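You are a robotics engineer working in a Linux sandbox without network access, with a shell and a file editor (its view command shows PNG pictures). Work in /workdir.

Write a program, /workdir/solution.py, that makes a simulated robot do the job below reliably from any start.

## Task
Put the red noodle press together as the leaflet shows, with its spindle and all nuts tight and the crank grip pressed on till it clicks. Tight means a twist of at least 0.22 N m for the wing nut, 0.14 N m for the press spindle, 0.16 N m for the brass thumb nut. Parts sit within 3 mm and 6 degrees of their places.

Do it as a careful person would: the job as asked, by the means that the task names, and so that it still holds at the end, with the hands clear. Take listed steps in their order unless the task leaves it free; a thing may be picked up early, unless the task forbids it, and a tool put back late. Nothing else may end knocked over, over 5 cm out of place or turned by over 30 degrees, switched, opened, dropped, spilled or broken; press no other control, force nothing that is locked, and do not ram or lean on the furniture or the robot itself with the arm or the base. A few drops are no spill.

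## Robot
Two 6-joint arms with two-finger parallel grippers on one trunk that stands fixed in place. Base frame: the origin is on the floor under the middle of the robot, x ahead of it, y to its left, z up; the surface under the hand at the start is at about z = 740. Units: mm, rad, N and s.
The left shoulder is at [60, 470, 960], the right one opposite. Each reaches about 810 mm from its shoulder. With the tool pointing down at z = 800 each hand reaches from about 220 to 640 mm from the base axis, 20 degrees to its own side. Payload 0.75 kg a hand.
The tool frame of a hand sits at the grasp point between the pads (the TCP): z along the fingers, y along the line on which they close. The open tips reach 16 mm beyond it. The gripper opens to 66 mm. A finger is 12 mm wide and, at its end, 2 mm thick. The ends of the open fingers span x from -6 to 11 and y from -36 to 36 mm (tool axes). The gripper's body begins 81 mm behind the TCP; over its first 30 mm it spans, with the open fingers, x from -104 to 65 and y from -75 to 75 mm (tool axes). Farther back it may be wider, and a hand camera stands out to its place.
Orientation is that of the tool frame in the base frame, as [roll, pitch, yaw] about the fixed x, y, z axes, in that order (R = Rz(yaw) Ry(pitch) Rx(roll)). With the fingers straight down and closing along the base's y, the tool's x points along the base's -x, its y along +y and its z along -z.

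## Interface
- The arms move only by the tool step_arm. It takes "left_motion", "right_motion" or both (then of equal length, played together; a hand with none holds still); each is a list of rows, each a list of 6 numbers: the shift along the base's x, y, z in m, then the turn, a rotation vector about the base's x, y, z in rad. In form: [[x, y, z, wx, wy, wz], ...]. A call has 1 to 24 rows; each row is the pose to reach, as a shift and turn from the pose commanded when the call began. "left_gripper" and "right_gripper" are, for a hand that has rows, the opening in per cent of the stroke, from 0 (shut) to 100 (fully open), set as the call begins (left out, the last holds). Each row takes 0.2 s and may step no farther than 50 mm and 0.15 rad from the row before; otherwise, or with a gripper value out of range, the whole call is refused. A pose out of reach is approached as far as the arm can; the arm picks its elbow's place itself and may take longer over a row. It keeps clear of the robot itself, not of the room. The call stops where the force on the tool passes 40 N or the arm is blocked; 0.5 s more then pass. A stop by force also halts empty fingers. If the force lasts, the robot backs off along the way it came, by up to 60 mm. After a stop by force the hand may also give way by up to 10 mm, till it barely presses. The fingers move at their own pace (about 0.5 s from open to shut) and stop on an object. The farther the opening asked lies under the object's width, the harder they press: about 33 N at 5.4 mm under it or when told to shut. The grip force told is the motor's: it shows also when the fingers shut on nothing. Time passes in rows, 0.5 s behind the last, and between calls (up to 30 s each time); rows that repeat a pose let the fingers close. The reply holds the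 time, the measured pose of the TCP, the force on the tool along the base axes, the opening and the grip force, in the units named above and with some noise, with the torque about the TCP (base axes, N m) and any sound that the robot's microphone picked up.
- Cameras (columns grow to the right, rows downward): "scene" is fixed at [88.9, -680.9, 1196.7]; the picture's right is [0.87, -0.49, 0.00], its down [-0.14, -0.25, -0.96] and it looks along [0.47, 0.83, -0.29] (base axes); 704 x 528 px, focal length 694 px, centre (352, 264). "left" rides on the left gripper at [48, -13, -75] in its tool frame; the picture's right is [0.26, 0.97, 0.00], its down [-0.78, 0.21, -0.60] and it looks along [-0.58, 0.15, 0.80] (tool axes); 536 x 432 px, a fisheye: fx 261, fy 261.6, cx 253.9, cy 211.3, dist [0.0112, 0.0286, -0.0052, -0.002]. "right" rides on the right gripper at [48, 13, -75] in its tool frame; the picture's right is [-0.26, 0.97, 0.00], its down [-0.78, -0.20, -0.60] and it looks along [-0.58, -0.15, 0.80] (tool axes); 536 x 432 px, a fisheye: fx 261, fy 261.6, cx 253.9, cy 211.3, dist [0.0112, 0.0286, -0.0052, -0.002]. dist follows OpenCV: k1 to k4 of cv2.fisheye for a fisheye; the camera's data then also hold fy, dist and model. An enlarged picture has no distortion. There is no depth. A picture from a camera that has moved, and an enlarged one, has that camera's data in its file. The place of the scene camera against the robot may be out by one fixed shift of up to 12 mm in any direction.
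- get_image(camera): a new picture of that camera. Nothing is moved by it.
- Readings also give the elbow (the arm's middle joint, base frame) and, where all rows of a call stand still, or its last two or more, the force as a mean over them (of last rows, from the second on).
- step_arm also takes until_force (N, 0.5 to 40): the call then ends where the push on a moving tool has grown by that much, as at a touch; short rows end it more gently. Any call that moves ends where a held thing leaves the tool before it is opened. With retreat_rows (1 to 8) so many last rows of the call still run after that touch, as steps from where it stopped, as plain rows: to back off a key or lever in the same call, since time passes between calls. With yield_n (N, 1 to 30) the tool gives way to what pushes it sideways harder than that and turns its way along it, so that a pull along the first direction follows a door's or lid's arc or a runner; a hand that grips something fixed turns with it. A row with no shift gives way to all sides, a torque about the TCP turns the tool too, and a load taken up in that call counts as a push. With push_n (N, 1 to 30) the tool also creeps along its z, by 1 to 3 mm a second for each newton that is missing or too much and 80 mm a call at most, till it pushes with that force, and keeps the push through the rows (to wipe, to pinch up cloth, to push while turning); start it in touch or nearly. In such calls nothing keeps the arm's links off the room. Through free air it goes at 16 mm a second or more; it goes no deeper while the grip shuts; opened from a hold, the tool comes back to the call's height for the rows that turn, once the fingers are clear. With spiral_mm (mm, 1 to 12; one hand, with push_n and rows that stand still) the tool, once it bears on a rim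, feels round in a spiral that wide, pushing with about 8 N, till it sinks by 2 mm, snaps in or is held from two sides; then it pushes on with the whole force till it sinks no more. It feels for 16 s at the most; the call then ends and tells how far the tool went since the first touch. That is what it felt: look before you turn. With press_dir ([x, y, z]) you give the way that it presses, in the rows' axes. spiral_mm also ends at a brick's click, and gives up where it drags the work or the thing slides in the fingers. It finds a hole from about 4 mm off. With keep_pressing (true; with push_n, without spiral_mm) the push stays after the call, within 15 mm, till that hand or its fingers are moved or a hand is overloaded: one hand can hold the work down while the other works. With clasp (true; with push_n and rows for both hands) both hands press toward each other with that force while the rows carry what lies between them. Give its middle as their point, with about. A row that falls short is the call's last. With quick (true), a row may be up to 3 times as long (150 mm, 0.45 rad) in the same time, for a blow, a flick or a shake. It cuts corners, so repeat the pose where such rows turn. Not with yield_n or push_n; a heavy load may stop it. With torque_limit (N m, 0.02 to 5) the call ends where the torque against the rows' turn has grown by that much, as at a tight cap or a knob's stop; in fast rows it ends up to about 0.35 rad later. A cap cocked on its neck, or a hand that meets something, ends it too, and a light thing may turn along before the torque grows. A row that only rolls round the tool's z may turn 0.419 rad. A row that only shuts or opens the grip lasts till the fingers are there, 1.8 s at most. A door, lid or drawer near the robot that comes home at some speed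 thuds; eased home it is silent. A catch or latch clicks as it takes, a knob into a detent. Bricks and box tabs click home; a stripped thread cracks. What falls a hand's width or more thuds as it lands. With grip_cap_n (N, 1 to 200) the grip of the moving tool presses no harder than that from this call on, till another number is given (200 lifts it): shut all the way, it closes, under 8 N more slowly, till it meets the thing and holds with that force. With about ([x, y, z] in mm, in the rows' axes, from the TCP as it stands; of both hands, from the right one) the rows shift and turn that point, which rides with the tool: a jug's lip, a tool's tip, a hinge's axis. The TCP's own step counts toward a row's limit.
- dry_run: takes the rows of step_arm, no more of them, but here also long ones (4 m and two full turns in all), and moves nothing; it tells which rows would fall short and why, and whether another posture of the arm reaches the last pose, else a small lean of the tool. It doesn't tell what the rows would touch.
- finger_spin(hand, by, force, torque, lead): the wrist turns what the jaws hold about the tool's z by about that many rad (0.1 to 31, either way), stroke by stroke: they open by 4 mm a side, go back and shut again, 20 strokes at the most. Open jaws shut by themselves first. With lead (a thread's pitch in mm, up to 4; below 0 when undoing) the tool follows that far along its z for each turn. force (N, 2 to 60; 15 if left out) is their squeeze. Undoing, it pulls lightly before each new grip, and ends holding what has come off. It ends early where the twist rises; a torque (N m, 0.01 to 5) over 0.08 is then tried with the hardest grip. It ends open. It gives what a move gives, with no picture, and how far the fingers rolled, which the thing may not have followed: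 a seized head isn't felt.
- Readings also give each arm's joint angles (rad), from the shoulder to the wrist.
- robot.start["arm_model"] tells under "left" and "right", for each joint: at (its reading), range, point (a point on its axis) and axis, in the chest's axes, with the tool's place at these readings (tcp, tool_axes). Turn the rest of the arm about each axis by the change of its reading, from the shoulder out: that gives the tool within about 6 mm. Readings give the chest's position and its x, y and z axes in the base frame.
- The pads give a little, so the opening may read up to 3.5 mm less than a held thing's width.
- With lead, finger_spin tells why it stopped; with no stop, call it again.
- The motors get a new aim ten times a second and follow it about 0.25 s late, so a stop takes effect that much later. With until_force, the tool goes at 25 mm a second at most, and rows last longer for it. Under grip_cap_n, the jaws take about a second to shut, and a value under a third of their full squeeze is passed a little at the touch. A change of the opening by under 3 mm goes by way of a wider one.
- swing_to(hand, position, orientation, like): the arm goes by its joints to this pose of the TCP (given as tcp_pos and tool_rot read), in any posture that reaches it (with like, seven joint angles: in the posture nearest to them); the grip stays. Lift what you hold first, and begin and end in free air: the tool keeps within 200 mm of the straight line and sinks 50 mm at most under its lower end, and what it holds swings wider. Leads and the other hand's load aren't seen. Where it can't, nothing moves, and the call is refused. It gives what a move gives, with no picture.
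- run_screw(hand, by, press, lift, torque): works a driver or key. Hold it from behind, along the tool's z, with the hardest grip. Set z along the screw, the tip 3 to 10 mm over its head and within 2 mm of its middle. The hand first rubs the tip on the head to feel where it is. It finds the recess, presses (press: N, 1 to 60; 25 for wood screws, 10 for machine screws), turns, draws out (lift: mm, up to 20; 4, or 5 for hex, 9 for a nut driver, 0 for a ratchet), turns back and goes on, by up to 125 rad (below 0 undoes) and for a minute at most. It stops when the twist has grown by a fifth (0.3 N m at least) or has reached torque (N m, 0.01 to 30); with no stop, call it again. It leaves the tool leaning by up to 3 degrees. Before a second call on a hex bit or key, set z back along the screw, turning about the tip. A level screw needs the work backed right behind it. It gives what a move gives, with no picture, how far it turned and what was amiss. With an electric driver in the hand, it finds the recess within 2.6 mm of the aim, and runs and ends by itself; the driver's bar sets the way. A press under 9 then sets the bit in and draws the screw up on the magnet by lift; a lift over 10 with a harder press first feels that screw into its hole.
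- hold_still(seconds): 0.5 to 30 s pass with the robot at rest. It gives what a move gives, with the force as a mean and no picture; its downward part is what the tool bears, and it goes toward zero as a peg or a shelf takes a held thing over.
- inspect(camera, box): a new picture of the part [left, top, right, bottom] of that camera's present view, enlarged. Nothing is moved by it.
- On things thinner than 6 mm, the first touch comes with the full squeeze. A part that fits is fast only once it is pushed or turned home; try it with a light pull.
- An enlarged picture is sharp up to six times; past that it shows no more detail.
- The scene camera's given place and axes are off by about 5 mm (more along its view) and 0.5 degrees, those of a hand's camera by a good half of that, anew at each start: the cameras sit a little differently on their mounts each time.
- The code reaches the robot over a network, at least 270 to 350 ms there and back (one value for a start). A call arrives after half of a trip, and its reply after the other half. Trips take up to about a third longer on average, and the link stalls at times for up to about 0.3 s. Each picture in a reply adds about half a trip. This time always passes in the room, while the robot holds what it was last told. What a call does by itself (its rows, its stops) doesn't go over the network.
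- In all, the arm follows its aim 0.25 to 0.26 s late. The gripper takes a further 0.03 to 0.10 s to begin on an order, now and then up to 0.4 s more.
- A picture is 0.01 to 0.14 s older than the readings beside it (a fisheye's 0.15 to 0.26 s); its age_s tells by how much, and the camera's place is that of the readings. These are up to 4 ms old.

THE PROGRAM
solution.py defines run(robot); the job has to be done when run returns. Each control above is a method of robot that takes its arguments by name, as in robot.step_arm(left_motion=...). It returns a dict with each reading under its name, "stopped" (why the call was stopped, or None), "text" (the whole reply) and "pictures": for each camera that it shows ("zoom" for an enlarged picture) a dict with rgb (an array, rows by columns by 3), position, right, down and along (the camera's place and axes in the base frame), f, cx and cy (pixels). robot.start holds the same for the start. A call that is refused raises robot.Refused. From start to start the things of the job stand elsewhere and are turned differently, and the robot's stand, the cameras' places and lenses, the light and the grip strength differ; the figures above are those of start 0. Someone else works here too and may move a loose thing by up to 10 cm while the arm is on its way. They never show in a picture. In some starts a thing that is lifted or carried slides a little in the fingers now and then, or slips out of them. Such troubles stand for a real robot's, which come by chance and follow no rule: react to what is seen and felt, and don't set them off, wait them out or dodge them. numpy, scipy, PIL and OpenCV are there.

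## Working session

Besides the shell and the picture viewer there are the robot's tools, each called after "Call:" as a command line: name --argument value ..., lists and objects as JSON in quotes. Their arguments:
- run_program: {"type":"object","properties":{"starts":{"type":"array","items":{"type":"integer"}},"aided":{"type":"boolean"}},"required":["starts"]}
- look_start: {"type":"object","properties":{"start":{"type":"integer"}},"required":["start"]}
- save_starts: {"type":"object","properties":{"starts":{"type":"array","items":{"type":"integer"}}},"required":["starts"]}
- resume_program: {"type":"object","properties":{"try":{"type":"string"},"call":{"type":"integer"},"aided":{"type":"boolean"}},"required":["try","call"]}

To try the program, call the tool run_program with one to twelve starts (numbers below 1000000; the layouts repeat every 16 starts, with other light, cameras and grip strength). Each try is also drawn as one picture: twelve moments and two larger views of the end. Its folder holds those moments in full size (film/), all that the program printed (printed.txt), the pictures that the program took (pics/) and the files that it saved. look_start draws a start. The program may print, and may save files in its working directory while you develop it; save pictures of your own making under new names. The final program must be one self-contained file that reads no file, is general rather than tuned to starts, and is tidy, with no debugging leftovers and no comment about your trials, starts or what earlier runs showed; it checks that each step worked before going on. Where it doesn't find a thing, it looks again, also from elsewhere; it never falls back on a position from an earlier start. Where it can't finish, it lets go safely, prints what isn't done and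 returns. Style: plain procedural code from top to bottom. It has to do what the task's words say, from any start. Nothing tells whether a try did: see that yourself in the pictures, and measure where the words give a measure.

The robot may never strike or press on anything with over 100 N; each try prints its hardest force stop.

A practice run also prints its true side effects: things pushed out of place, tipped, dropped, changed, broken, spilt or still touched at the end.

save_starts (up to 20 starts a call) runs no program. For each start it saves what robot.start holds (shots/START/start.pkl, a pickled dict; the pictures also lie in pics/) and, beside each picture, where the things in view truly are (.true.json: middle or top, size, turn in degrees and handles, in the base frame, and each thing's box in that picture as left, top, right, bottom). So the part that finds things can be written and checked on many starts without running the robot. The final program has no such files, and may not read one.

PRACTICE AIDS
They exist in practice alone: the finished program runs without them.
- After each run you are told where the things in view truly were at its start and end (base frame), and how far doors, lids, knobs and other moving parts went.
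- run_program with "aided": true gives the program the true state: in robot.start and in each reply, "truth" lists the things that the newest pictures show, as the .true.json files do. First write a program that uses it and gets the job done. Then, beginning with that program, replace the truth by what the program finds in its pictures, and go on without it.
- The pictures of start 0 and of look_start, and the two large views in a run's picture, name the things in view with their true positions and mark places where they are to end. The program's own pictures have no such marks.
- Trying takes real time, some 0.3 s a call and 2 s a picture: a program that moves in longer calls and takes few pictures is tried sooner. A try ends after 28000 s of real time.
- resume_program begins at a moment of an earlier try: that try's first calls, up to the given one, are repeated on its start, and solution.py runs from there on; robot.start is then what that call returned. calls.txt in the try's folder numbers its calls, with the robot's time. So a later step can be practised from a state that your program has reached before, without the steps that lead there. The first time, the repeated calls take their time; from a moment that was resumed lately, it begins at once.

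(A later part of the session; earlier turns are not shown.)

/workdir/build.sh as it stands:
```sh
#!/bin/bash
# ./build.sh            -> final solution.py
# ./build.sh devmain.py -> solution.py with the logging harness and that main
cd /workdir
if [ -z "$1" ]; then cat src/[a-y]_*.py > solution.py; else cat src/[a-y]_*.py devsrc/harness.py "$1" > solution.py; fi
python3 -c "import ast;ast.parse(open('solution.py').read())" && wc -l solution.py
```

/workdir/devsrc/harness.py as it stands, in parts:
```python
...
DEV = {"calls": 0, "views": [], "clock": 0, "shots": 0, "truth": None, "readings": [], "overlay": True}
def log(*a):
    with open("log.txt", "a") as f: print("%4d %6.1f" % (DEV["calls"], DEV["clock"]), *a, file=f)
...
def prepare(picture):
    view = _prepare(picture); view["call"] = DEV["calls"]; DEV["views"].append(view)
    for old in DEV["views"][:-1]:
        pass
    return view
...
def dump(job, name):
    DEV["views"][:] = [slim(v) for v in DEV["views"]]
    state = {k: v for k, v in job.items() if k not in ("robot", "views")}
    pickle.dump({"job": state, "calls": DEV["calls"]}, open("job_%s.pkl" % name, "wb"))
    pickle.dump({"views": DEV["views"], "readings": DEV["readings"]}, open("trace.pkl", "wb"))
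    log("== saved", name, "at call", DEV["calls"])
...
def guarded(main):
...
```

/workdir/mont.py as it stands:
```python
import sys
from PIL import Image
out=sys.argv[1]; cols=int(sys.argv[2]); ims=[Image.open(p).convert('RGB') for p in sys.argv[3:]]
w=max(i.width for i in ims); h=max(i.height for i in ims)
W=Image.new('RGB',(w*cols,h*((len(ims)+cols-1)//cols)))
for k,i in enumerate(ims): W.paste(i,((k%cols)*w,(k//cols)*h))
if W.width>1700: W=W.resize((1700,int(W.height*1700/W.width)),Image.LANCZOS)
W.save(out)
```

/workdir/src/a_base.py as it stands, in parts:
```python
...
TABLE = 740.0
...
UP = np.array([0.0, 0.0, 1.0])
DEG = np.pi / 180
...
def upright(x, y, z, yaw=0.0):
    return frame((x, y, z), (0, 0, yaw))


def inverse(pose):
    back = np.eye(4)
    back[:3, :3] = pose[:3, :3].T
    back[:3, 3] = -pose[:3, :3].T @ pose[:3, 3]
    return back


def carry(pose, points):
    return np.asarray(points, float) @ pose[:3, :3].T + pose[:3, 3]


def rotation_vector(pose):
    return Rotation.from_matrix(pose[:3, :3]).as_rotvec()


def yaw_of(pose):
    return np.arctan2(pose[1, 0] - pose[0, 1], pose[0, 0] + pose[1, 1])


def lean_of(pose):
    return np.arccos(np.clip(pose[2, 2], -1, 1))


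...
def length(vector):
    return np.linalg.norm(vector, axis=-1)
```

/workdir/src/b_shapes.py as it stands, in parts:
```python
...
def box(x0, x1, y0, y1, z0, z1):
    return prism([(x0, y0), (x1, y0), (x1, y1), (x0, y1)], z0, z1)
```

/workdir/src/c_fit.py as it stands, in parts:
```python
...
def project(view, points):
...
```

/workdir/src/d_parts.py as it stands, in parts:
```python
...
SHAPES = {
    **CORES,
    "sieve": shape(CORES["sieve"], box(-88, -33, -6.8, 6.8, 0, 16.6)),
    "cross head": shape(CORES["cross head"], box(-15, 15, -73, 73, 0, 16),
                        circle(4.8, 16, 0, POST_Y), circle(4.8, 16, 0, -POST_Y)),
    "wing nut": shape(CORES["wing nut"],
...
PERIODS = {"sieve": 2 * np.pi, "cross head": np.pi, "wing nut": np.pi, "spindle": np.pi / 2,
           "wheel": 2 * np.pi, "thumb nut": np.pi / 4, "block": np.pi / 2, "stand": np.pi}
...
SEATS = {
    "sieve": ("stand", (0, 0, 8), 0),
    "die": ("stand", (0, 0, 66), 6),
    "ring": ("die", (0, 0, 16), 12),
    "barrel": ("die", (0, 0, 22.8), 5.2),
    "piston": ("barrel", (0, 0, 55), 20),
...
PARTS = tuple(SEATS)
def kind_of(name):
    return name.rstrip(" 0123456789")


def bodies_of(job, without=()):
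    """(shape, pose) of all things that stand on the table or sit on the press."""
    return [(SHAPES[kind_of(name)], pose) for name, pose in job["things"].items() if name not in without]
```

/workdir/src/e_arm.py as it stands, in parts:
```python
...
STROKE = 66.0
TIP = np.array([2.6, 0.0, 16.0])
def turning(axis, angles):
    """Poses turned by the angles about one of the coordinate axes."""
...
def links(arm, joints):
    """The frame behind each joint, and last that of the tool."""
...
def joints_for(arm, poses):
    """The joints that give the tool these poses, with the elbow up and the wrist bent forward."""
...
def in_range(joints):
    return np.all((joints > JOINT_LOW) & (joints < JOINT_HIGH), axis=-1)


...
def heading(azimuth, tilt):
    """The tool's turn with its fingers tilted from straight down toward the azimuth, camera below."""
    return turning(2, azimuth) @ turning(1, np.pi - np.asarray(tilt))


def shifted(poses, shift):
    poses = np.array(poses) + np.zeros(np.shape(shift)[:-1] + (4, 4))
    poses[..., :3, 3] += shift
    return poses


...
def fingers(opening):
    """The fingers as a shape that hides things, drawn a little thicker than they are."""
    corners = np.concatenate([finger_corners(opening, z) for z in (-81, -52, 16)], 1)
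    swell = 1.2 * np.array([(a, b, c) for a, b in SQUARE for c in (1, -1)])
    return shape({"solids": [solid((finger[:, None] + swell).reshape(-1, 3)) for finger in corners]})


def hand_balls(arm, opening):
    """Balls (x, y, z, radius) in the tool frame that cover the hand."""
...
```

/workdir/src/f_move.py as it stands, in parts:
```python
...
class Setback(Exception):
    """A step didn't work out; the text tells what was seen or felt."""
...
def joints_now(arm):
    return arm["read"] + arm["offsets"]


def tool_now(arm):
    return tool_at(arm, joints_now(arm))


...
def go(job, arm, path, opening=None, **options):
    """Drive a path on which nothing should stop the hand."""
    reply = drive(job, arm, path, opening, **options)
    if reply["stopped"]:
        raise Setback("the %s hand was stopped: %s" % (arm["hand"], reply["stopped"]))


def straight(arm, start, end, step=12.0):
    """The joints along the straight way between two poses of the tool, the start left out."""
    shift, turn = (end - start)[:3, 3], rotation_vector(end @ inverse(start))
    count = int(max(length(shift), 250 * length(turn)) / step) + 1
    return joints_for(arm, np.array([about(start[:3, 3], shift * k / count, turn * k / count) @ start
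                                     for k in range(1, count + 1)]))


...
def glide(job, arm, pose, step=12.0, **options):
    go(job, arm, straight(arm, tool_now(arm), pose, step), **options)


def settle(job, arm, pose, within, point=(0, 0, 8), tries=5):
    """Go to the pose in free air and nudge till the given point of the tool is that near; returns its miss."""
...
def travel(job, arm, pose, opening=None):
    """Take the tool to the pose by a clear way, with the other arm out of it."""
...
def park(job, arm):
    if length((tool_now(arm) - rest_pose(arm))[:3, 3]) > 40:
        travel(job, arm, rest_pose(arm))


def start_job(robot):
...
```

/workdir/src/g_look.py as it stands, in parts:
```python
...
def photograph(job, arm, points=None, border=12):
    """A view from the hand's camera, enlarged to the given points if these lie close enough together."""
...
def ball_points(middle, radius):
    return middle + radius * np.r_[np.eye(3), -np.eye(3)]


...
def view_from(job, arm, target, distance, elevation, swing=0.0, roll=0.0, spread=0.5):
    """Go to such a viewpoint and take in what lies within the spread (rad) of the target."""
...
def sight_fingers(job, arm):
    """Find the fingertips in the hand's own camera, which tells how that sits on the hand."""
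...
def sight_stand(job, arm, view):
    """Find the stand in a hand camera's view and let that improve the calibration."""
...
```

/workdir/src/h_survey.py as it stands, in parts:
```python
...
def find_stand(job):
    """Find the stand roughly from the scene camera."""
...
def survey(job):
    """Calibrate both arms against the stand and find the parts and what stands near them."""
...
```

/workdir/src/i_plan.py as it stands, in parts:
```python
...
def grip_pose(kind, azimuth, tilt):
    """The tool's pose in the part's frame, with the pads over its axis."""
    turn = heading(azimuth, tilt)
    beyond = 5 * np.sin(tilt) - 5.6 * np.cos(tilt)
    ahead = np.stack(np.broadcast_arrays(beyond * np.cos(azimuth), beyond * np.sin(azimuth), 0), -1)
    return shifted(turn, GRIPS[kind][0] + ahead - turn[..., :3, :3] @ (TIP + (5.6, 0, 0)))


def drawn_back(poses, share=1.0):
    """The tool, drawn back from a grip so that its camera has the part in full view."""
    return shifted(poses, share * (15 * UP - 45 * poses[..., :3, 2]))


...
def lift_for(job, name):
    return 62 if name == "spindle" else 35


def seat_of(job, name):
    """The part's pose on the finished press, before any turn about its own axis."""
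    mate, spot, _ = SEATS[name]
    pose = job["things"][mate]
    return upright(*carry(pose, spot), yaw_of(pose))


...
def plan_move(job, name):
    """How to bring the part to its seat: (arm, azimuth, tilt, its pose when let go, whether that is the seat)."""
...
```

View /tmp/a.png

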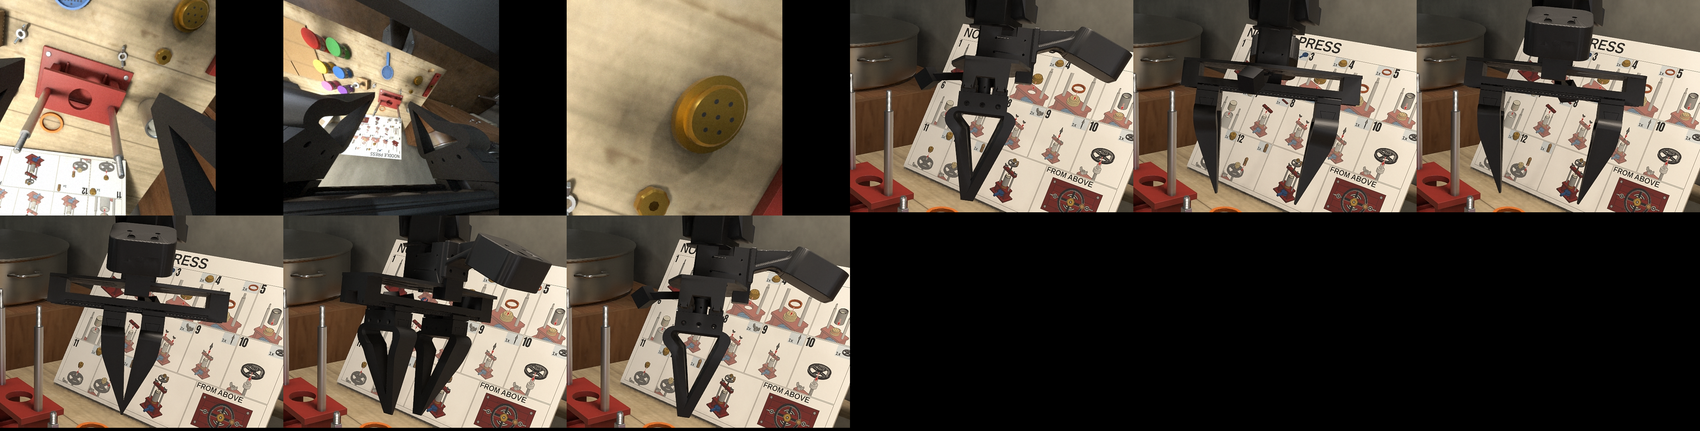

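```bash
cd /workdir; cat > src/j_handle.py <<'EOF'
# ---------------------------------------------------------------- taking parts and putting them in place

def rim_of(kind, pose):
    return carry(pose, np.concatenate(SHAPES[kind]["edges"])[::5, :3])


def freedom_of(kind, pose, shift, lean, spin):
    """Rows of freedom for a part: shifts along the base axes, leans and, unless it is round, its spin."""
    rows = np.zeros((6, 6))
    rows[:3, :3], rows[3:, 3:] = np.diag(np.ones(3) * shift), (pose[:3, :3] * (lean, lean, spin * (kind in PERIODS))).T
    return rows[rows.any(1)]


def sight_part(job, arm, name):
    """Find a part on the table from close by; False if it isn't where it was."""
    kind, pose = kind_of(name), job["things"][name]
    view = photograph(job, arm, rim_of(kind, pose), 28)
    screens = view["fingers"] + [body for body in bodies_of(job, [name]) if length((body[1] - pose)[:3, 3]) < 150]
    pivot = carry(pose, GRIPS[kind][0])
    freedom = freedom_of(kind, pose, (3, 3, 1.2), 0.03 if kind == "spindle" else 0.003, 0.1)
    motion, share, _ = locate(view, [(SHAPES[kind], pose)], pivot, freedom, screens, 4)
    if share > 0.42:
        job["things"][name] = motion @ pose
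    return share > 0.42


def set_grip(job, arm, opening):
    go(job, arm, [], opening, wait=1)


def holding(arm, kind):
    return -5 < arm["opening"] - GRIPS[kind][1] < 3


def levelled(pose, point):
    """The pose set upright about the given point of its own."""
    turn = turning(2, yaw_of(pose))
    return shifted(turn, carry(pose, point) - carry(turn, point))


def take(job, arm, name, azimuth, tilt):
    """Pick the part up from the table with this grip."""
    kind = kind_of(name)
    spot, _, opening, _ = GRIPS[kind]
    grip = grip_pose(kind, azimuth, tilt)
    travel(job, arm, drawn_back(levelled(job["things"][name], spot) @ grip), opening)
    if not sight_part(job, arm, name):
        del job["things"][name]
        raise Setback("the %s is no longer where it was" % kind)
    goal = levelled(job["things"][name], spot) @ grip
    settle(job, arm, drawn_back(goal, 0.2), 1.5)
    settle(job, arm, goal, 0.8)
    held = inverse(tool_now(arm)) @ job["things"][name]
    set_grip(job, arm, 0)
    if not holding(arm, kind):
        raise Setback("the fingers closed to %.0f mm on the %s" % (arm["opening"], kind))
    held[1, 3] -= carry(held, spot)[1]
    del job["things"][name]
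    arm["load"] = (name, held)
    glide(job, arm, shifted(goal, lift_for(job, name) * UP), 8.0)


def press_bodies(job):
    return [(SHAPES[kind_of(name)], job["things"][name]) for name in ["stand"] + job["fitted"]]


def sight_load(job, arm, view):
    """Find how the held part sits in the fingers."""
    name, held = arm["load"]
    kind, tool = kind_of(name), tool_now(arm)
    pose, pivot = tool @ held, carry(tool, TIP - 4 * UP)
    for doubt in (1, 4):
        rows = np.diag([0.8 * doubt, 0.5, 0.8 * doubt, 0.012, 0.025 * doubt, 0.012])
        freedom = np.c_[rows[:, :3] @ tool[:3, :3].T, rows[:, 3:] @ tool[:3, :3].T]
        if kind in ("wing nut", "spindle", "wheel", "thumb nut"):
            freedom = np.r_[freedom, [np.r_[0, 0, 0, 0.05 * pose[:3, 2]]]]
        motion, share, _ = locate(view, [(SHAPES[kind], pose)], pivot, freedom, view["fingers"])
        if share > 0.5:
            arm["load"] = (name, inverse(tool) @ motion @ pose)
            return
    raise Setback("the %s isn't seen in the fingers" % kind)


def sight_press(job, arm, view, pivot, screens):
    """The small motion that takes the press from where it is thought to be to where this view shows it."""
    motion, share, _ = locate(view, press_bodies(job), pivot, np.diag([2.0] * 3 + [0.005] * 3), view["fingers"] + screens)
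    if share < 0.4:
        raise Setback("the press isn't clearly seen")
    return motion


def aim_load(job, arm, seat):
    """Look at the held part and the press together; returns the tool's pose that puts the part in its seat."""
    name = arm["load"][0]
    kind, mouth = kind_of(name), seat[:3, 3] + SEATS[name][2] * UP
    points = np.r_[rim_of(kind, tool_now(arm) @ arm["load"][1]), ball_points(mouth, 42)]
    view = photograph(job, arm, points, 5)
    sight_load(job, arm, view)
    motion = sight_press(job, arm, view, mouth, [(SHAPES[kind], tool_now(arm) @ arm["load"][1])])
    return motion @ seat @ inverse(arm["load"][1])


def height_above(arm, goal):
    origin = arm["load"][1][:3, 3]
    return (carry(tool_now(arm), origin) - carry(goal, origin))[2]


def lower(job, arm, goal, start, end):
    """Lower the held part from one height above its seat to another; returns by how much it stays behind."""
    top = shifted(goal, start * UP)
    go(job, arm, straight(arm, top, shifted(goal, end * UP), 3.0), since=joints_for(arm, top))
    return height_above(arm, goal) - end


def feel_round(job, arm, goal, height, radius):
    """Circle with a light push, so that the part drops in where it fits; returns by how much it stays behind."""
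    angles = np.linspace(0, 4 * np.pi, 22)
    circling = radius * np.sin(np.linspace(0, np.pi, 22))[:, None] ** 0.5 * np.c_[np.cos(angles), np.sin(angles), 0 * angles]
    path = joints_for(arm, shifted(goal, np.nan_to_num(circling) + height * UP))
    go(job, arm, path, since=path[0])
    return height_above(arm, goal) - height


def insert(job, arm, goal, depth, end=-1.0):
    """Let the held part down into its seat; False if it comes to rest on the way."""
    settle(job, arm, shifted(goal, (depth + 3) * UP), 0.4, arm["load"][1][:3, 3])
    heights = np.r_[depth + 3, np.linspace(depth - 4, end, int((depth - end + 8) / 12) + 1)]
    for start, stop in zip(heights, heights[1:]):
        allowed = 2.0 + max(-stop, 0)
        behind = lower(job, arm, goal, start, stop)
        for radius in (1.5, 3.0):
            if behind > allowed:
                behind = feel_round(job, arm, goal, stop, radius)
        if behind > allowed:
            return False
    return True


def let_go(job, arm):
    """Open the fingers and draw the hand back."""
    name, held = arm["load"]
    job["things"][name], arm["load"] = tool_now(arm) @ held, None
    set_grip(job, arm, min(GRIPS[kind_of(name)][1] + 9, STROKE))
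    glide(job, arm, drawn_back(tool_now(arm)), 8.0)


def put_down(job, arm, pose):
    """Set the held part down on the table."""
    name = arm["load"][0]
    travel(job, arm, shifted(pose @ inverse(arm["load"][1]), 30 * UP))
    sight_load(job, arm, photograph(job, arm, rim_of(kind_of(name), tool_now(arm) @ arm["load"][1])))
    goal = pose @ inverse(arm["load"][1])
    settle(job, arm, shifted(goal, 5 * UP), 1.0, arm["load"][1][:3, 3])
    lower(job, arm, goal, 5, -1.5)
    let_go(job, arm)
    job["things"][name] = upright(*job["things"][name][:2, 3], TABLE, yaw_of(job["things"][name]))


def sight_seated(job, arm, name):
    """Look at a part that was left on the press; returns its shift from its seat and its lean."""
    kind, pose = kind_of(name), job["things"].pop(name)
    view = photograph(job, arm, np.r_[rim_of(kind, pose), ball_points(pose[:3, 3], 55)], 5)
    motion = sight_press(job, arm, view, pose[:3, 3], [(SHAPES[kind], pose)])
    screens = view["fingers"] + [(body, motion @ place) for body, place in press_bodies(job)]
    change, share, _ = locate(view, [(SHAPES[kind], pose)], pose[:3, 3], freedom_of(kind, pose, (1, 1, 2), 0.02, 0.05), screens)
    job["things"][name] = inverse(motion) @ change @ pose
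    return (job["things"][name] - seat_of(job, name))[:3, 3], lean_of(job["things"][name]), share


def slide_in(job, arm, seat):
    """Slide the held sieve between the rails."""
    ahead = seat[:3, 0]
    travel(job, arm, shifted(seat @ inverse(arm["load"][1]), -105 * ahead + 14 * UP))
    goal = aim_load(job, arm, seat)
    settle(job, arm, shifted(goal, -70 * ahead + 2.5 * UP), 0.7, arm["load"][1][:3, 3])
    glide(job, arm, shifted(goal, -3 * ahead + 1.5 * UP), 6.0)
    glide(job, arm, shifted(goal, 0.5 * ahead - 0.5 * UP), 2.0)


def fit_part(job, arm, seat):
    """Bring the held part over its seat and let it down into it."""
    name = arm["load"][0]
    depth = SEATS[name][2]
    if name == "sieve":
        return slide_in(job, arm, seat)
    travel(job, arm, shifted(seat @ inverse(arm["load"][1]), (depth + 14) * UP))
    for _ in range(3):
        goal = aim_load(job, arm, seat)
        if insert(job, arm, goal, depth):
            return
        glide(job, arm, shifted(goal, (depth + 8) * UP), 5.0)
    raise Setback("the %s doesn't go into its seat" % kind_of(name))


EOF
python3 - <<'EOF'
p='/workdir/devsrc/harness.py'; s=open(p).read()
s+='''
def spy(name, show):
    inner = globals()[name]
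    def outer(*a, **k):
        result = inner(*a, **k)
        try: log(" ", name, show(result, *a, **k))
        except Exception as e: log("spy error", name, repr(e))
        return result
    globals()[name] = outer
def r1(x): return np.round(np.asarray(x, float), 1).tolist()
def pose6(p): return "%s %s" % (r1(p[:3, 3]), r1(rotation_vector(p) / DEG))
spy("settle", lambda r, job, arm, pose, within, *a: "miss %.2f/%.1f F%s" % (r, within, r1(arm["force"])))
spy("lower", lambda r, job, arm, goal, a, b: "%.1f>%.1f behind %.1f side %s F%s" % (a, b, r, r1((tool_now(arm) @ arm["load"][1] - goal @ arm["load"][1])[:2, 3]), r1(arm["force"])))
spy("feel_round", lambda r, job, arm, goal, a, b: "r%.1f behind %.1f side %s F%s" % (b, r, r1((tool_now(arm) @ arm["load"][1] - goal @ arm["load"][1])[:2, 3]), r1(arm["force"])))
spy("set_grip", lambda r, job, arm, o: "%s -> %s" % (o, arm["opening"]))
spy("sight_seated", lambda r, job, arm, name: "%s %s lean %.1f share %.2f" % (name, r1(r[0]), r[1] / DEG, r[2]))
spy("plan_move", lambda r, job, name: "%s %s az %.0f tilt %.0f to %s %s" % (name, r[0]["hand"], (yaw_of(job["things"][name]) + r[1]) / DEG, r[2] / DEG, pose6(r[3]), r[4]))
_locate2 = locate
def locate(view, bodies, pivot, *a, **k):
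    import sys
    r = _locate2(view, bodies, pivot, *a, **k)
    log("    fit in", sys._getframe(1).f_code.co_name, "%.2f" % r[1], r1(carry(r[0], pivot) - pivot), r1(rotation_vector(r[0]) / DEG), "sd", r1(np.sqrt(np.diag(r[2]))[:3]))
    return r
def show_truth(word):
    for t in DEV["truth"] or []:
        if word in t["name"]: log("    TRUTH", t["name"], t["centre"], t["yaw"], t["tilt"], t["foot_top_z"])
'''
open(p,'w').write(s)
EOF
cat > devsrc/m2.py <<'EOF'

def main(robot):
    job = start_job(robot)
    if robot.start["pictures"]["scene"]["position"][1] < -600 and abs(robot.start["pictures"]["scene"]["position"][0] - 88.9) < 1:
        find_stand(job); arm = job["arms"]["right"]; side = -1
        for distance, elevation, swing, roll in ((420, 0.8, 0, 0), (330, 0.55, 0.6, 0.3), (330, 0.7, -0.6, -0.3)):
            sight_stand(job, arm, view_from(job, arm, carry(job["things"]["stand"], (0, 0, 90)), distance, elevation, side * swing, side * roll, 0.45))
        sight_fingers(job, arm)
        scene = prepare(robot.start["pictures"]["scene"])
        def zoom(points):
            px = project(scene, points); m = (px.max(0) + px.min(0)) / 2; h = max(np.ptp(px, axis=0) / (4, 3)) / 2 * np.array((4, 3)) + 30
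            v = prepare(robot.inspect(camera="scene", box=[int(a) for a in np.clip(np.r_[m - h, m + h], 0, (704, 528, 704, 528))])["pictures"]["zoom"]); v["q"] = joints_now(arm); v["opening"] = arm["opening"]
        for az, tilt, roll, pos in ((-0.5, 1.4, 0, (640, -180, 930)), (-0.5, 1.4, 1.57, (640, -180, 950)), (0.3, 0.9, 0, (620, -110, 900)), (1.3, 1.4, 0, (400, 100, 1020)), (1.0, 0.0, 0, (400, -30, 900)), (1.0, 0.0, 1.57, (400, -30, 900)), (0.9, 0.0, -1.57, (400, -30, 900))):
            pose = shifted(heading(az, tilt) @ turning(2, roll), pos)
            if not in_range(joints_for(arm, pose)): log("out", pos); continue
            job["things"]["x"] = upright(451, -118, TABLE); SHAPES["x"] = box(-35, 35, -35, 35, 0, 150)
            try: travel(job, arm, pose)
            except Setback as e: log(e); continue
            f = links(arm, joints_now(arm))
            zoom(np.r_[carry(f[-1], hand_balls(arm, 66)[:, :3]), [0.7 * f[3][:3, 3] + 0.3 * f[2][:3, 3]]])
        park(job, arm)
        zoom(rim_of("stand", job["things"]["stand"]))
        dump(job, "arm"); return
    survey(job)
    log({k: r1(np.r_[p[:2, 3], yaw_of(p) / DEG]) for k, p in job["things"].items()})
    dump(job, "survey")
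    for name in PARTS[:6]:
        while True:
            arm, azimuth, tilt, pose, final = plan_move(job, name)
            take(job, arm, name, azimuth, tilt)
            if final: break
            put_down(job, arm, pose)
        fit_part(job, arm, pose)
        let_go(job, arm)
        sight_seated(job, arm, name); show_truth(kind_of(name))
        job["fitted"].append(name)
        dump(job, name.replace(" ", ""))
run = guarded(main)
EOF
./build.sh devsrc/m2.py
```

```text
1505 solution.py
```

Call:
run_program --starts '[0,12,1]' --aided true

```text
start 0: the program ran to its end; ended at 58 s after 23 calls; force stops 0; side effects: none; picture: runs/009_start0/film.png
truly, at the start (base frame, mm): blue catch sieve middle [325.0, 9.0, 748.0], turned -79.0 degrees; brass noodle die middle [335.0, 213.0, 754.0], turned -142.0 degrees; orange sealing ring middle [622.0, 34.0, 743.0], turned -49.0 degrees; steel dough barrel middle [520.0, 233.0, 777.0], turned -99.0 degrees; white piston middle [522.0, 313.0, 757.0], turned 45.0 degrees; red cross head middle [341.0, 312.0, 750.0], turned 2.0 degrees; black hand wheel middle [558.0, -96.0, 755.0], turned 12.0 degrees; wing nut middle [432.0, 132.0, 751.0], turned 20.0 degrees; wing nut middle [448.0, -55.0, 751.0], turned -21.0 degrees; press spindle middle [451.0, -118.0, 811.0], turned -90.0 degrees; brass thumb nut middle [410.0, 203.0, 750.0], turned 5.0 degrees; wooden crank grip middle [269.0, 251.0, 758.0], turned 124.0 degrees; green cracker tub middle [331.0, -227.0, 774.0], turned -101.0 degrees; blue cracker tub middle [426.0, -227.0, 774.0], turned -83.0 degrees; red cracker tub middle [331.0, -315.0, 774.0], turned -110.0 degrees; yellow cracker tub middle [426.0, -315.0, 774.0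], turned -92.0 degrees
truly, at the end (base frame, mm): blue catch sieve middle [325.0, 9.0, 748.0], turned -79.0 degrees; brass noodle die middle [335.0, 213.0, 754.0], turned -142.0 degrees; orange sealing ring middle [622.0, 34.0, 743.0], turned -49.0 degrees; steel dough barrel middle [520.0, 233.0, 777.0], turned -99.0 degrees; white piston middle [522.0, 313.0, 757.0], turned 45.0 degrees; red cross head middle [341.0, 312.0, 750.0], turned 2.0 degrees; black hand wheel middle [558.0, -96.0, 755.0], turned 12.0 degrees; wing nut middle [432.0, 132.0, 751.0], turned 20.0 degrees; wing nut middle [448.0, -55.0, 751.0], turned -21.0 degrees; press spindle middle [451.0, -118.0, 811.0], turned -90.0 degrees; brass thumb nut middle [410.0, 203.0, 750.0], turned 5.0 degrees; wooden crank grip middle [269.0, 251.0, 758.0], turned 124.0 degrees; brown carton left bottom flap middle [324.0, -460.0, 748.0], turned to 0.0 degrees (shut 90.0, open 0.0); brown carton front bottom flap middle [320.0, -495.0, 742.0], turned to 0.0 degrees (shut 90.0, open 0.0); red cracker tub middle [331.0, -315.0, 774.0], turned -110.0 degrees; brown carton left wall middle [406.0, -460.0, 748.0], turned to 2.0 degrees (shut 90.0, open 0.0)
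truly, parts that move: brown carton left bottom flap turns from 90 (shut) to 0 (open) degrees: 0 at the start, 0 to 0 on the way, 0 at the end; brown carton front bottom flap turns from 90 (shut) to 0 (open) degrees: 0 at the start, 0 to 0 on the way, 0 at the end; brown carton left wall turns from 90 (shut) to 0 (open) degrees: 2 at the start, 2 to 2 on the way, 2 at the end

start 12: the program ran to its end; ended at 136 s after 61 calls; force stops 0; side effects: sp die is still touched; picture: runs/009_start12/film.png
truly, at the start (base frame, mm): blue catch sieve middle [248.0, 252.0, 749.0], turned 7.0 degrees; brass noodle die middle [358.0, 285.0, 754.0], turned -175.0 degrees; orange sealing ring middle [557.0, 167.0, 743.0], turned -164.0 degrees; steel dough barrel middle [569.0, 312.0, 777.0], turned -137.0 degrees; white piston middle [410.0, 381.0, 757.0], turned 95.0 degrees; red cross head middle [316.0, 442.0, 750.0], turned 0.0 degrees; black hand wheel middle [525.0, 53.0, 755.0], turned -96.0 degrees; wing nut middle [320.0, 68.0, 751.0], turned 18.0 degrees; wing nut middle [267.0, 121.0, 751.0], turned 136.0 degrees; press spindle middle [401.0, 32.0, 811.0], turned -90.0 degrees; brass thumb nut middle [360.0, 205.0, 750.0], turned 174.0 degrees; wooden crank grip middle [346.0, 372.0, 758.0], turned -100.0 degrees; green cracker tub middle [281.0, -77.0, 774.0], turned -101.0 degrees; blue cracker tub middle [376.0, -77.0, 774.0], turned -83.0 degrees; red cracker tub middle [281.0, -165.0, 774.0], turned -110.0 degrees; yellow cracker tub middle [376.0, -165.0, 774.0], turned -92.0 degrees
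truly, at the end (base frame, mm): blue catch sieve middle [434.0, 227.0, 756.0], turned -89.0 degrees; brass noodle die middle [359.0, 285.0, 787.0], turned -176.0 degrees; orange sealing ring middle [557.0, 167.0, 743.0], turned -164.0 degrees; steel dough barrel middle [569.0, 312.0, 777.0], turned -137.0 degrees; white piston middle [410.0, 381.0, 757.0], turned 95.0 degrees; red cross head middle [316.0, 442.0, 750.0], turned 0.0 degrees; black hand wheel middle [525.0, 53.0, 755.0], turned -96.0 degrees; wing nut middle [320.0, 68.0, 751.0], turned 18.0 degrees; wing nut middle [267.0, 121.0, 751.0], turned 136.0 degrees; press spindle middle [401.0, 32.0, 811.0], turned -90.0 degrees; brass thumb nut middle [369.0, 200.0, 750.0], turned 156.0 degrees; wooden crank grip middle [346.0, 372.0, 758.0], turned -100.0 degrees; brown carton back bottom flap middle [270.0, -495.0, 751.0], turned to 0.0 degrees (shut 90.0, open 0.0); brown carton back wall middle [356.0, -495.0, 751.0], turned to 178.0 degrees (shut 90.0, open 0.0); press leaflet middle [726.0, 266.0, 873.0], turned -92.0 degrees; blue cracker tub middle [376.0, -77.0, 774.0], turned -83.0 degrees
truly, parts that move: brown carton back bottom flap turns from 90 (shut) to 0 (open) degrees: 0 at the start, 0 to 0 on the way, 0 at the end; brown carton back wall turns from 90 (shut) to 0 (open) degrees: 178 at the start, 178 to 178 on the way, 178 at the end; brown carton front bottom flap turns from 90 (shut) to 0 (open) degrees: 0 at the start, 0 to 0 on the way, 0 at the end; brown carton left bottom flap turns from 90 (shut) to 0 (open) degrees: 0 at the start, 0 to 0 on the way, 0 at the end; brown carton back top flap turns from 90 (shut) to 0 (open) degrees: 0 at the start, 0 to 0 on the way, 0 at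 the end
~^^^^^^^^^^^^
  File "solution.py", line 1500, in main
    fit_part(job, arm, pose)
    ~~~~~~~~^^^^^^^^^^^^^^^^
  File "solution.py", line 1366, in fit_part
    travel(job, arm, shifted(seat @ inverse(arm["load"][1]), (depth + 14) * UP))
    ~~~~~~^^^^^^^^^^^^^^^^^^^^^^^^^^^^^^^^^^^^^^^^^^^^^^^^^^^^^^^^^^^^^^^^^^^^^^
  File "solution.py", line 697, in travel
    stops = route(job, arm, joints_for(arm, pose), max(arm["opening"], opening or 0))
  File "solution.py", line 677, in route
    raise Setback("there is no clear way for the hand")
<run_path>.Setback: there is no clear way for the hand

start 1: the program ran to its end; ended at 125 s after 61 calls; force stops 0; side effects: sp die is still touched; picture: runs/009_start1/film.png
truly, at the start (base frame, mm): blue catch sieve middle [335.0, -55.0, 749.0], turned -3.0 degrees; brass noodle die middle [425.0, 70.0, 754.0], turned 25.0 degrees; orange sealing ring middle [249.0, 127.0, 743.0], turned -136.0 degrees; steel dough barrel middle [550.0, 162.0, 777.0], turned 57.0 degrees; white piston middle [621.0, 53.0, 757.0], turned -17.0 degrees; red cross head middle [335.0, 204.0, 750.0], turned 1.0 degrees; black hand wheel middle [577.0, -208.0, 755.0], turned -122.0 degrees; wing nut middle [310.0, -156.0, 751.0], turned -51.0 degrees; wing nut middle [335.0, 51.0, 751.0], turned 131.0 degrees; press spindle middle [451.0, -218.0, 811.0], turned -90.0 degrees; brass thumb nut middle [409.0, -108.0, 750.0], turned 55.0 degrees; wooden crank grip middle [624.0, 136.0, 758.0], turned 84.0 degrees; green cracker tub middle [331.0, -327.0, 774.0], turned -101.0 degrees; blue cracker tub middle [426.0, -327.0, 774.0], turned -83.0 degrees; red cracker tub middle [331.0, -415.0, 774.0], turned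 -110.0 degrees; purple cracker tub middle [521.0, -327.0, 774.0], turned -65.0 degrees
truly, at the end (base frame, mm): blue catch sieve middle [483.0, -22.0, 756.0], turned -89.0 degrees; brass noodle die middle [425.0, 68.0, 754.0], turned 27.0 degrees; orange sealing ring middle [249.0, 127.0, 743.0], turned -136.0 degrees; steel dough barrel middle [550.0, 162.0, 777.0], turned 57.0 degrees; white piston middle [621.0, 53.0, 757.0], turned -17.0 degrees; red cross head middle [335.0, 204.0, 750.0], turned 1.0 degrees; black hand wheel middle [577.0, -208.0, 755.0], turned -122.0 degrees; wing nut middle [310.0, -156.0, 751.0], turned -51.0 degrees; wing nut middle [335.0, 51.0, 751.0], turned 131.0 degrees; press spindle middle [451.0, -218.0, 811.0], turned -90.0 degrees; brass thumb nut middle [409.0, -108.0, 750.0], turned 55.0 degrees; wooden crank grip middle [624.0, 136.0, 758.0], turned 84.0 degrees; press leaflet middle [792.0, 6.0, 873.0], turned -83.0 degrees; blue cracker tub middle [426.0, -327.0, 774.0], turned -83.0 degrees; green cracker tub middle [331.0, -327.0, 774.0], turned -101.0 degrees; purple cracker tub middle [521.0, -327.0, 774.0], turned -65.0 degrees
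truly, parts that move: brown carton left bottom flap turns from 90 (shut) to 0 (open) degrees: 0 at the start, 0 to 0 on the way, 0 at the end
Traceback (most recent call last):
  File "solution.py", line 1437, in run
    try: main(Tap(robot))
         ~~~~^^^^^^^^^^^^
  File "solution.py", line 1497, in main
    take(job, arm, name, azimuth, tilt)
    ~~~~^^^^^^^^^^^^^^^^^^^^^^^^^^^^^^^
  File "solution.py", line 1236, in take
    raise Setback("the fingers closed to %.0f mm on the %s" % (arm["opening"], kind))
<run_path>.Setback: the fingers closed to 53 mm on the die
```

```bash
cd /workdir; grep -v "fit in \(sight_st\|find\|sight_f\)" runs/009_start12/log.txt | cut -c1-200 | head -32;  grep -v "fit in \(sight_st\|find\|sight_f\)" runs/009_start1/log.txt | cut -c1-200 | head -32; python3 mont.py /tmp/a.png 4 $(ls runs/009_start12/fits/*.jpg | tail -6) $(ls runs/009_start1/fits/*.jpg | tail -6)
```

```text
  28   46.3 {'stand': [462.4, 229.7, -0.0], 'sieve': [244.7, 281.1, 97.1], 'wheel': [526.5, 55.4, -96.2], 'cross head': [316.9, 444.9, 89.9], 'ring': [558.4, 169.2, 0.0], 'die': [359.7, 288.1, 0.0], '
  28   46.3 == saved survey at call 28
  28   46.3   plan_move sieve left az 97 tilt 0 to [462.4, 229.7, 748.0] [0.0, 0.0, -0.0] True
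  31   85.9     fit in sight_part 0.67 [-0.0, -1.5, -0.7] [-0.0, 0.0, 0.1] sd [0.1, 0.2, 0.4]
  34   90.6   settle miss 0.78/1.5 F[4.1, -3.8, -4.0]
  38   94.9   settle miss 0.64/0.8 F[1.2, -1.0, 0.5]
  39   96.2   set_grip 0 -> 13.3
  43  105.2     fit in sight_load 0.61 [0.8, 0.4, 0.3] [0.1, -0.1, -0.5] sd [0.2, 0.1, 0.4]
  43  105.2     fit in sight_press 0.63 [0.3, -0.8, -0.3] [-0.0, -0.1, -0.0] sd [1.6, 0.4, 0.6]
  48  112.1   settle miss 3.55/0.7 F[3.2, -1.4, 5.1]
  51  118.3   set_grip 22.6 -> 23.1
  53  120.8     fit in sight_press 0.64 [-1.1, -0.2, -0.2] [0.0, 0.2, -0.1] sd [0.2, 0.3, 0.5]
  53  120.8     fit in sight_seated 0.56 [-0.7, 1.2, 1.6] [-0.6, 0.1, 0.5] sd [0.3, 0.2, 0.5]
  53  120.8   sight_seated sieve [0.8, -0.0, -1.0] lean 0.3 share 0.56
  53  120.8     TRUTH blue catch sieve [434.0, 227.0, 756.0] -89.0 0 [748.0, 765.0]
  53  120.8 == saved sieve at call 53
  53  120.8   plan_move die left az 330 tilt 0 to [462.4, 229.7, 806.0] [0.0, 0.0, -20.0] True
  55  125.3     fit in sight_part 0.69 [0.0, -0.1, -0.5] [-0.1, 0.0, 0.0] sd [0.0, 0.0, 0.1]
  58  130.3   settle miss 0.46/1.5 F[5.3, -3.5, -3.5]
  59  131.6   settle miss 0.56/0.8 F[0.9, -0.5, 2.2]
  60  133.5   set_grip 0 -> 41.1
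  61  135.3 Traceback (most recent call last):
  File "solution.py", line 1437, in run
    try: main(Tap(robot))
         ~~~~^^^^^^^^^^^^
  File "solution.py", line 1500, in main
    fit_part(job, arm, pose)
    ~~~~~~~~^^^^^^^^^^^^^^^^
  File "solution.py", line 1366, in fit_part
    travel(job, arm, shifted(seat @ inverse(arm["load"][1]), (depth + 14) * UP))
    ~~~~~~^^^^^^^^^^^^^^^^^^^^^^^^^^^^^^^^^^^^^^^^^^^^^^^^^^^^^^^^^^^^^^^^^^^^^^
  File "solution.py", line 697, in travel
  28   47.2 {'stand': [513.0, -30.4, -0.7], 'sieve': [338.4, -33.4, 85.2], 'wheel': [576.9, -216.5, -122.5], 'cross head': [339.9, 198.9, 90.0], 'ring': [252.5, 122.2, -0.0], 'die': [428.8, 64.2, -0.0
  28   47.2 == saved survey at call 28
  28   47.2   plan_move sieve right az 85 tilt 10 to [513.0, -30.4, 748.0] [0.0, 0.0, -0.7] True
  30   77.3     fit in sight_part 0.67 [2.0, 1.1, -0.3] [0.0, -0.0, 1.4] sd [0.1, 0.3, 0.4]
  31   80.1   settle miss 1.44/1.5 F[-3.1, -5.6, 3.0]
  36   85.9   settle miss 2.50/0.8 F[4.9, 4.3, -2.8]
  37   87.3   set_grip 0 -> 12.9
  40   94.3     fit in sight_load 0.62 [0.9, 0.3, 0.5] [-0.0, -0.6, -0.8] sd [0.3, 0.1, 0.4]
  40   94.3     fit in sight_press 0.62 [0.1, 0.6, 1.2] [-0.0, -0.0, 0.1] sd [1.7, 0.5, 0.9]
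  45  101.0   settle miss 2.35/0.7 F[-1.5, -2.4, -1.6]
  48  107.0   set_grip 22.6 -> 22.8
  50  109.4     fit in sight_press 0.71 [0.1, 0.4, 1.5] [0.0, 0.1, -0.0] sd [0.2, 0.2, 0.4]
  50  109.4     fit in sight_seated 0.60 [-0.4, 0.4, -2.3] [0.2, 0.2, 0.2] sd [0.4, 0.2, 0.4]
  50  109.4   sight_seated sieve [-0.2, 1.0, -1.1] lean 0.2 share 0.60
  50  109.4     TRUTH blue catch sieve [483.0, -22.0, 756.0] -89.0 0 [748.0, 765.0]
  50  109.4 == saved sieve at call 50
  50  109.4   plan_move die right az 20 tilt 40 to [513.0, -30.4, 806.0] [0.0, 0.0, -20.7] True
  52  113.3     fit in sight_part 0.62 [0.9, 0.2, 0.9] [-0.0, 0.0, 0.0] sd [0.2, 0.1, 0.1]
  55  118.2   settle miss 0.78/1.5 F[-1.9, -2.6, -2.9]
  60  123.6   settle miss 3.50/0.8 F[4.5, 9.4, -3.7]
  61  125.0   set_grip 0 -> 52.7
  61  125.0 Traceback (most recent call last):
  File "solution.py", line 1437, in run
    try: main(Tap(robot))
         ~~~~^^^^^^^^^^^^
  File "solution.py", line 1497, in main
    take(job, arm, name, azimuth, tilt)
    ~~~~^^^^^^^^^^^^^^^^^^^^^^^^^^^^^^^
  File "solution.py", line 1236, in take
    raise Setback("the fingers closed to %.0f mm on the %s" % (arm["opening"], kind))
<run_path>.Setback: the fingers closed to 53 mm on the die
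```

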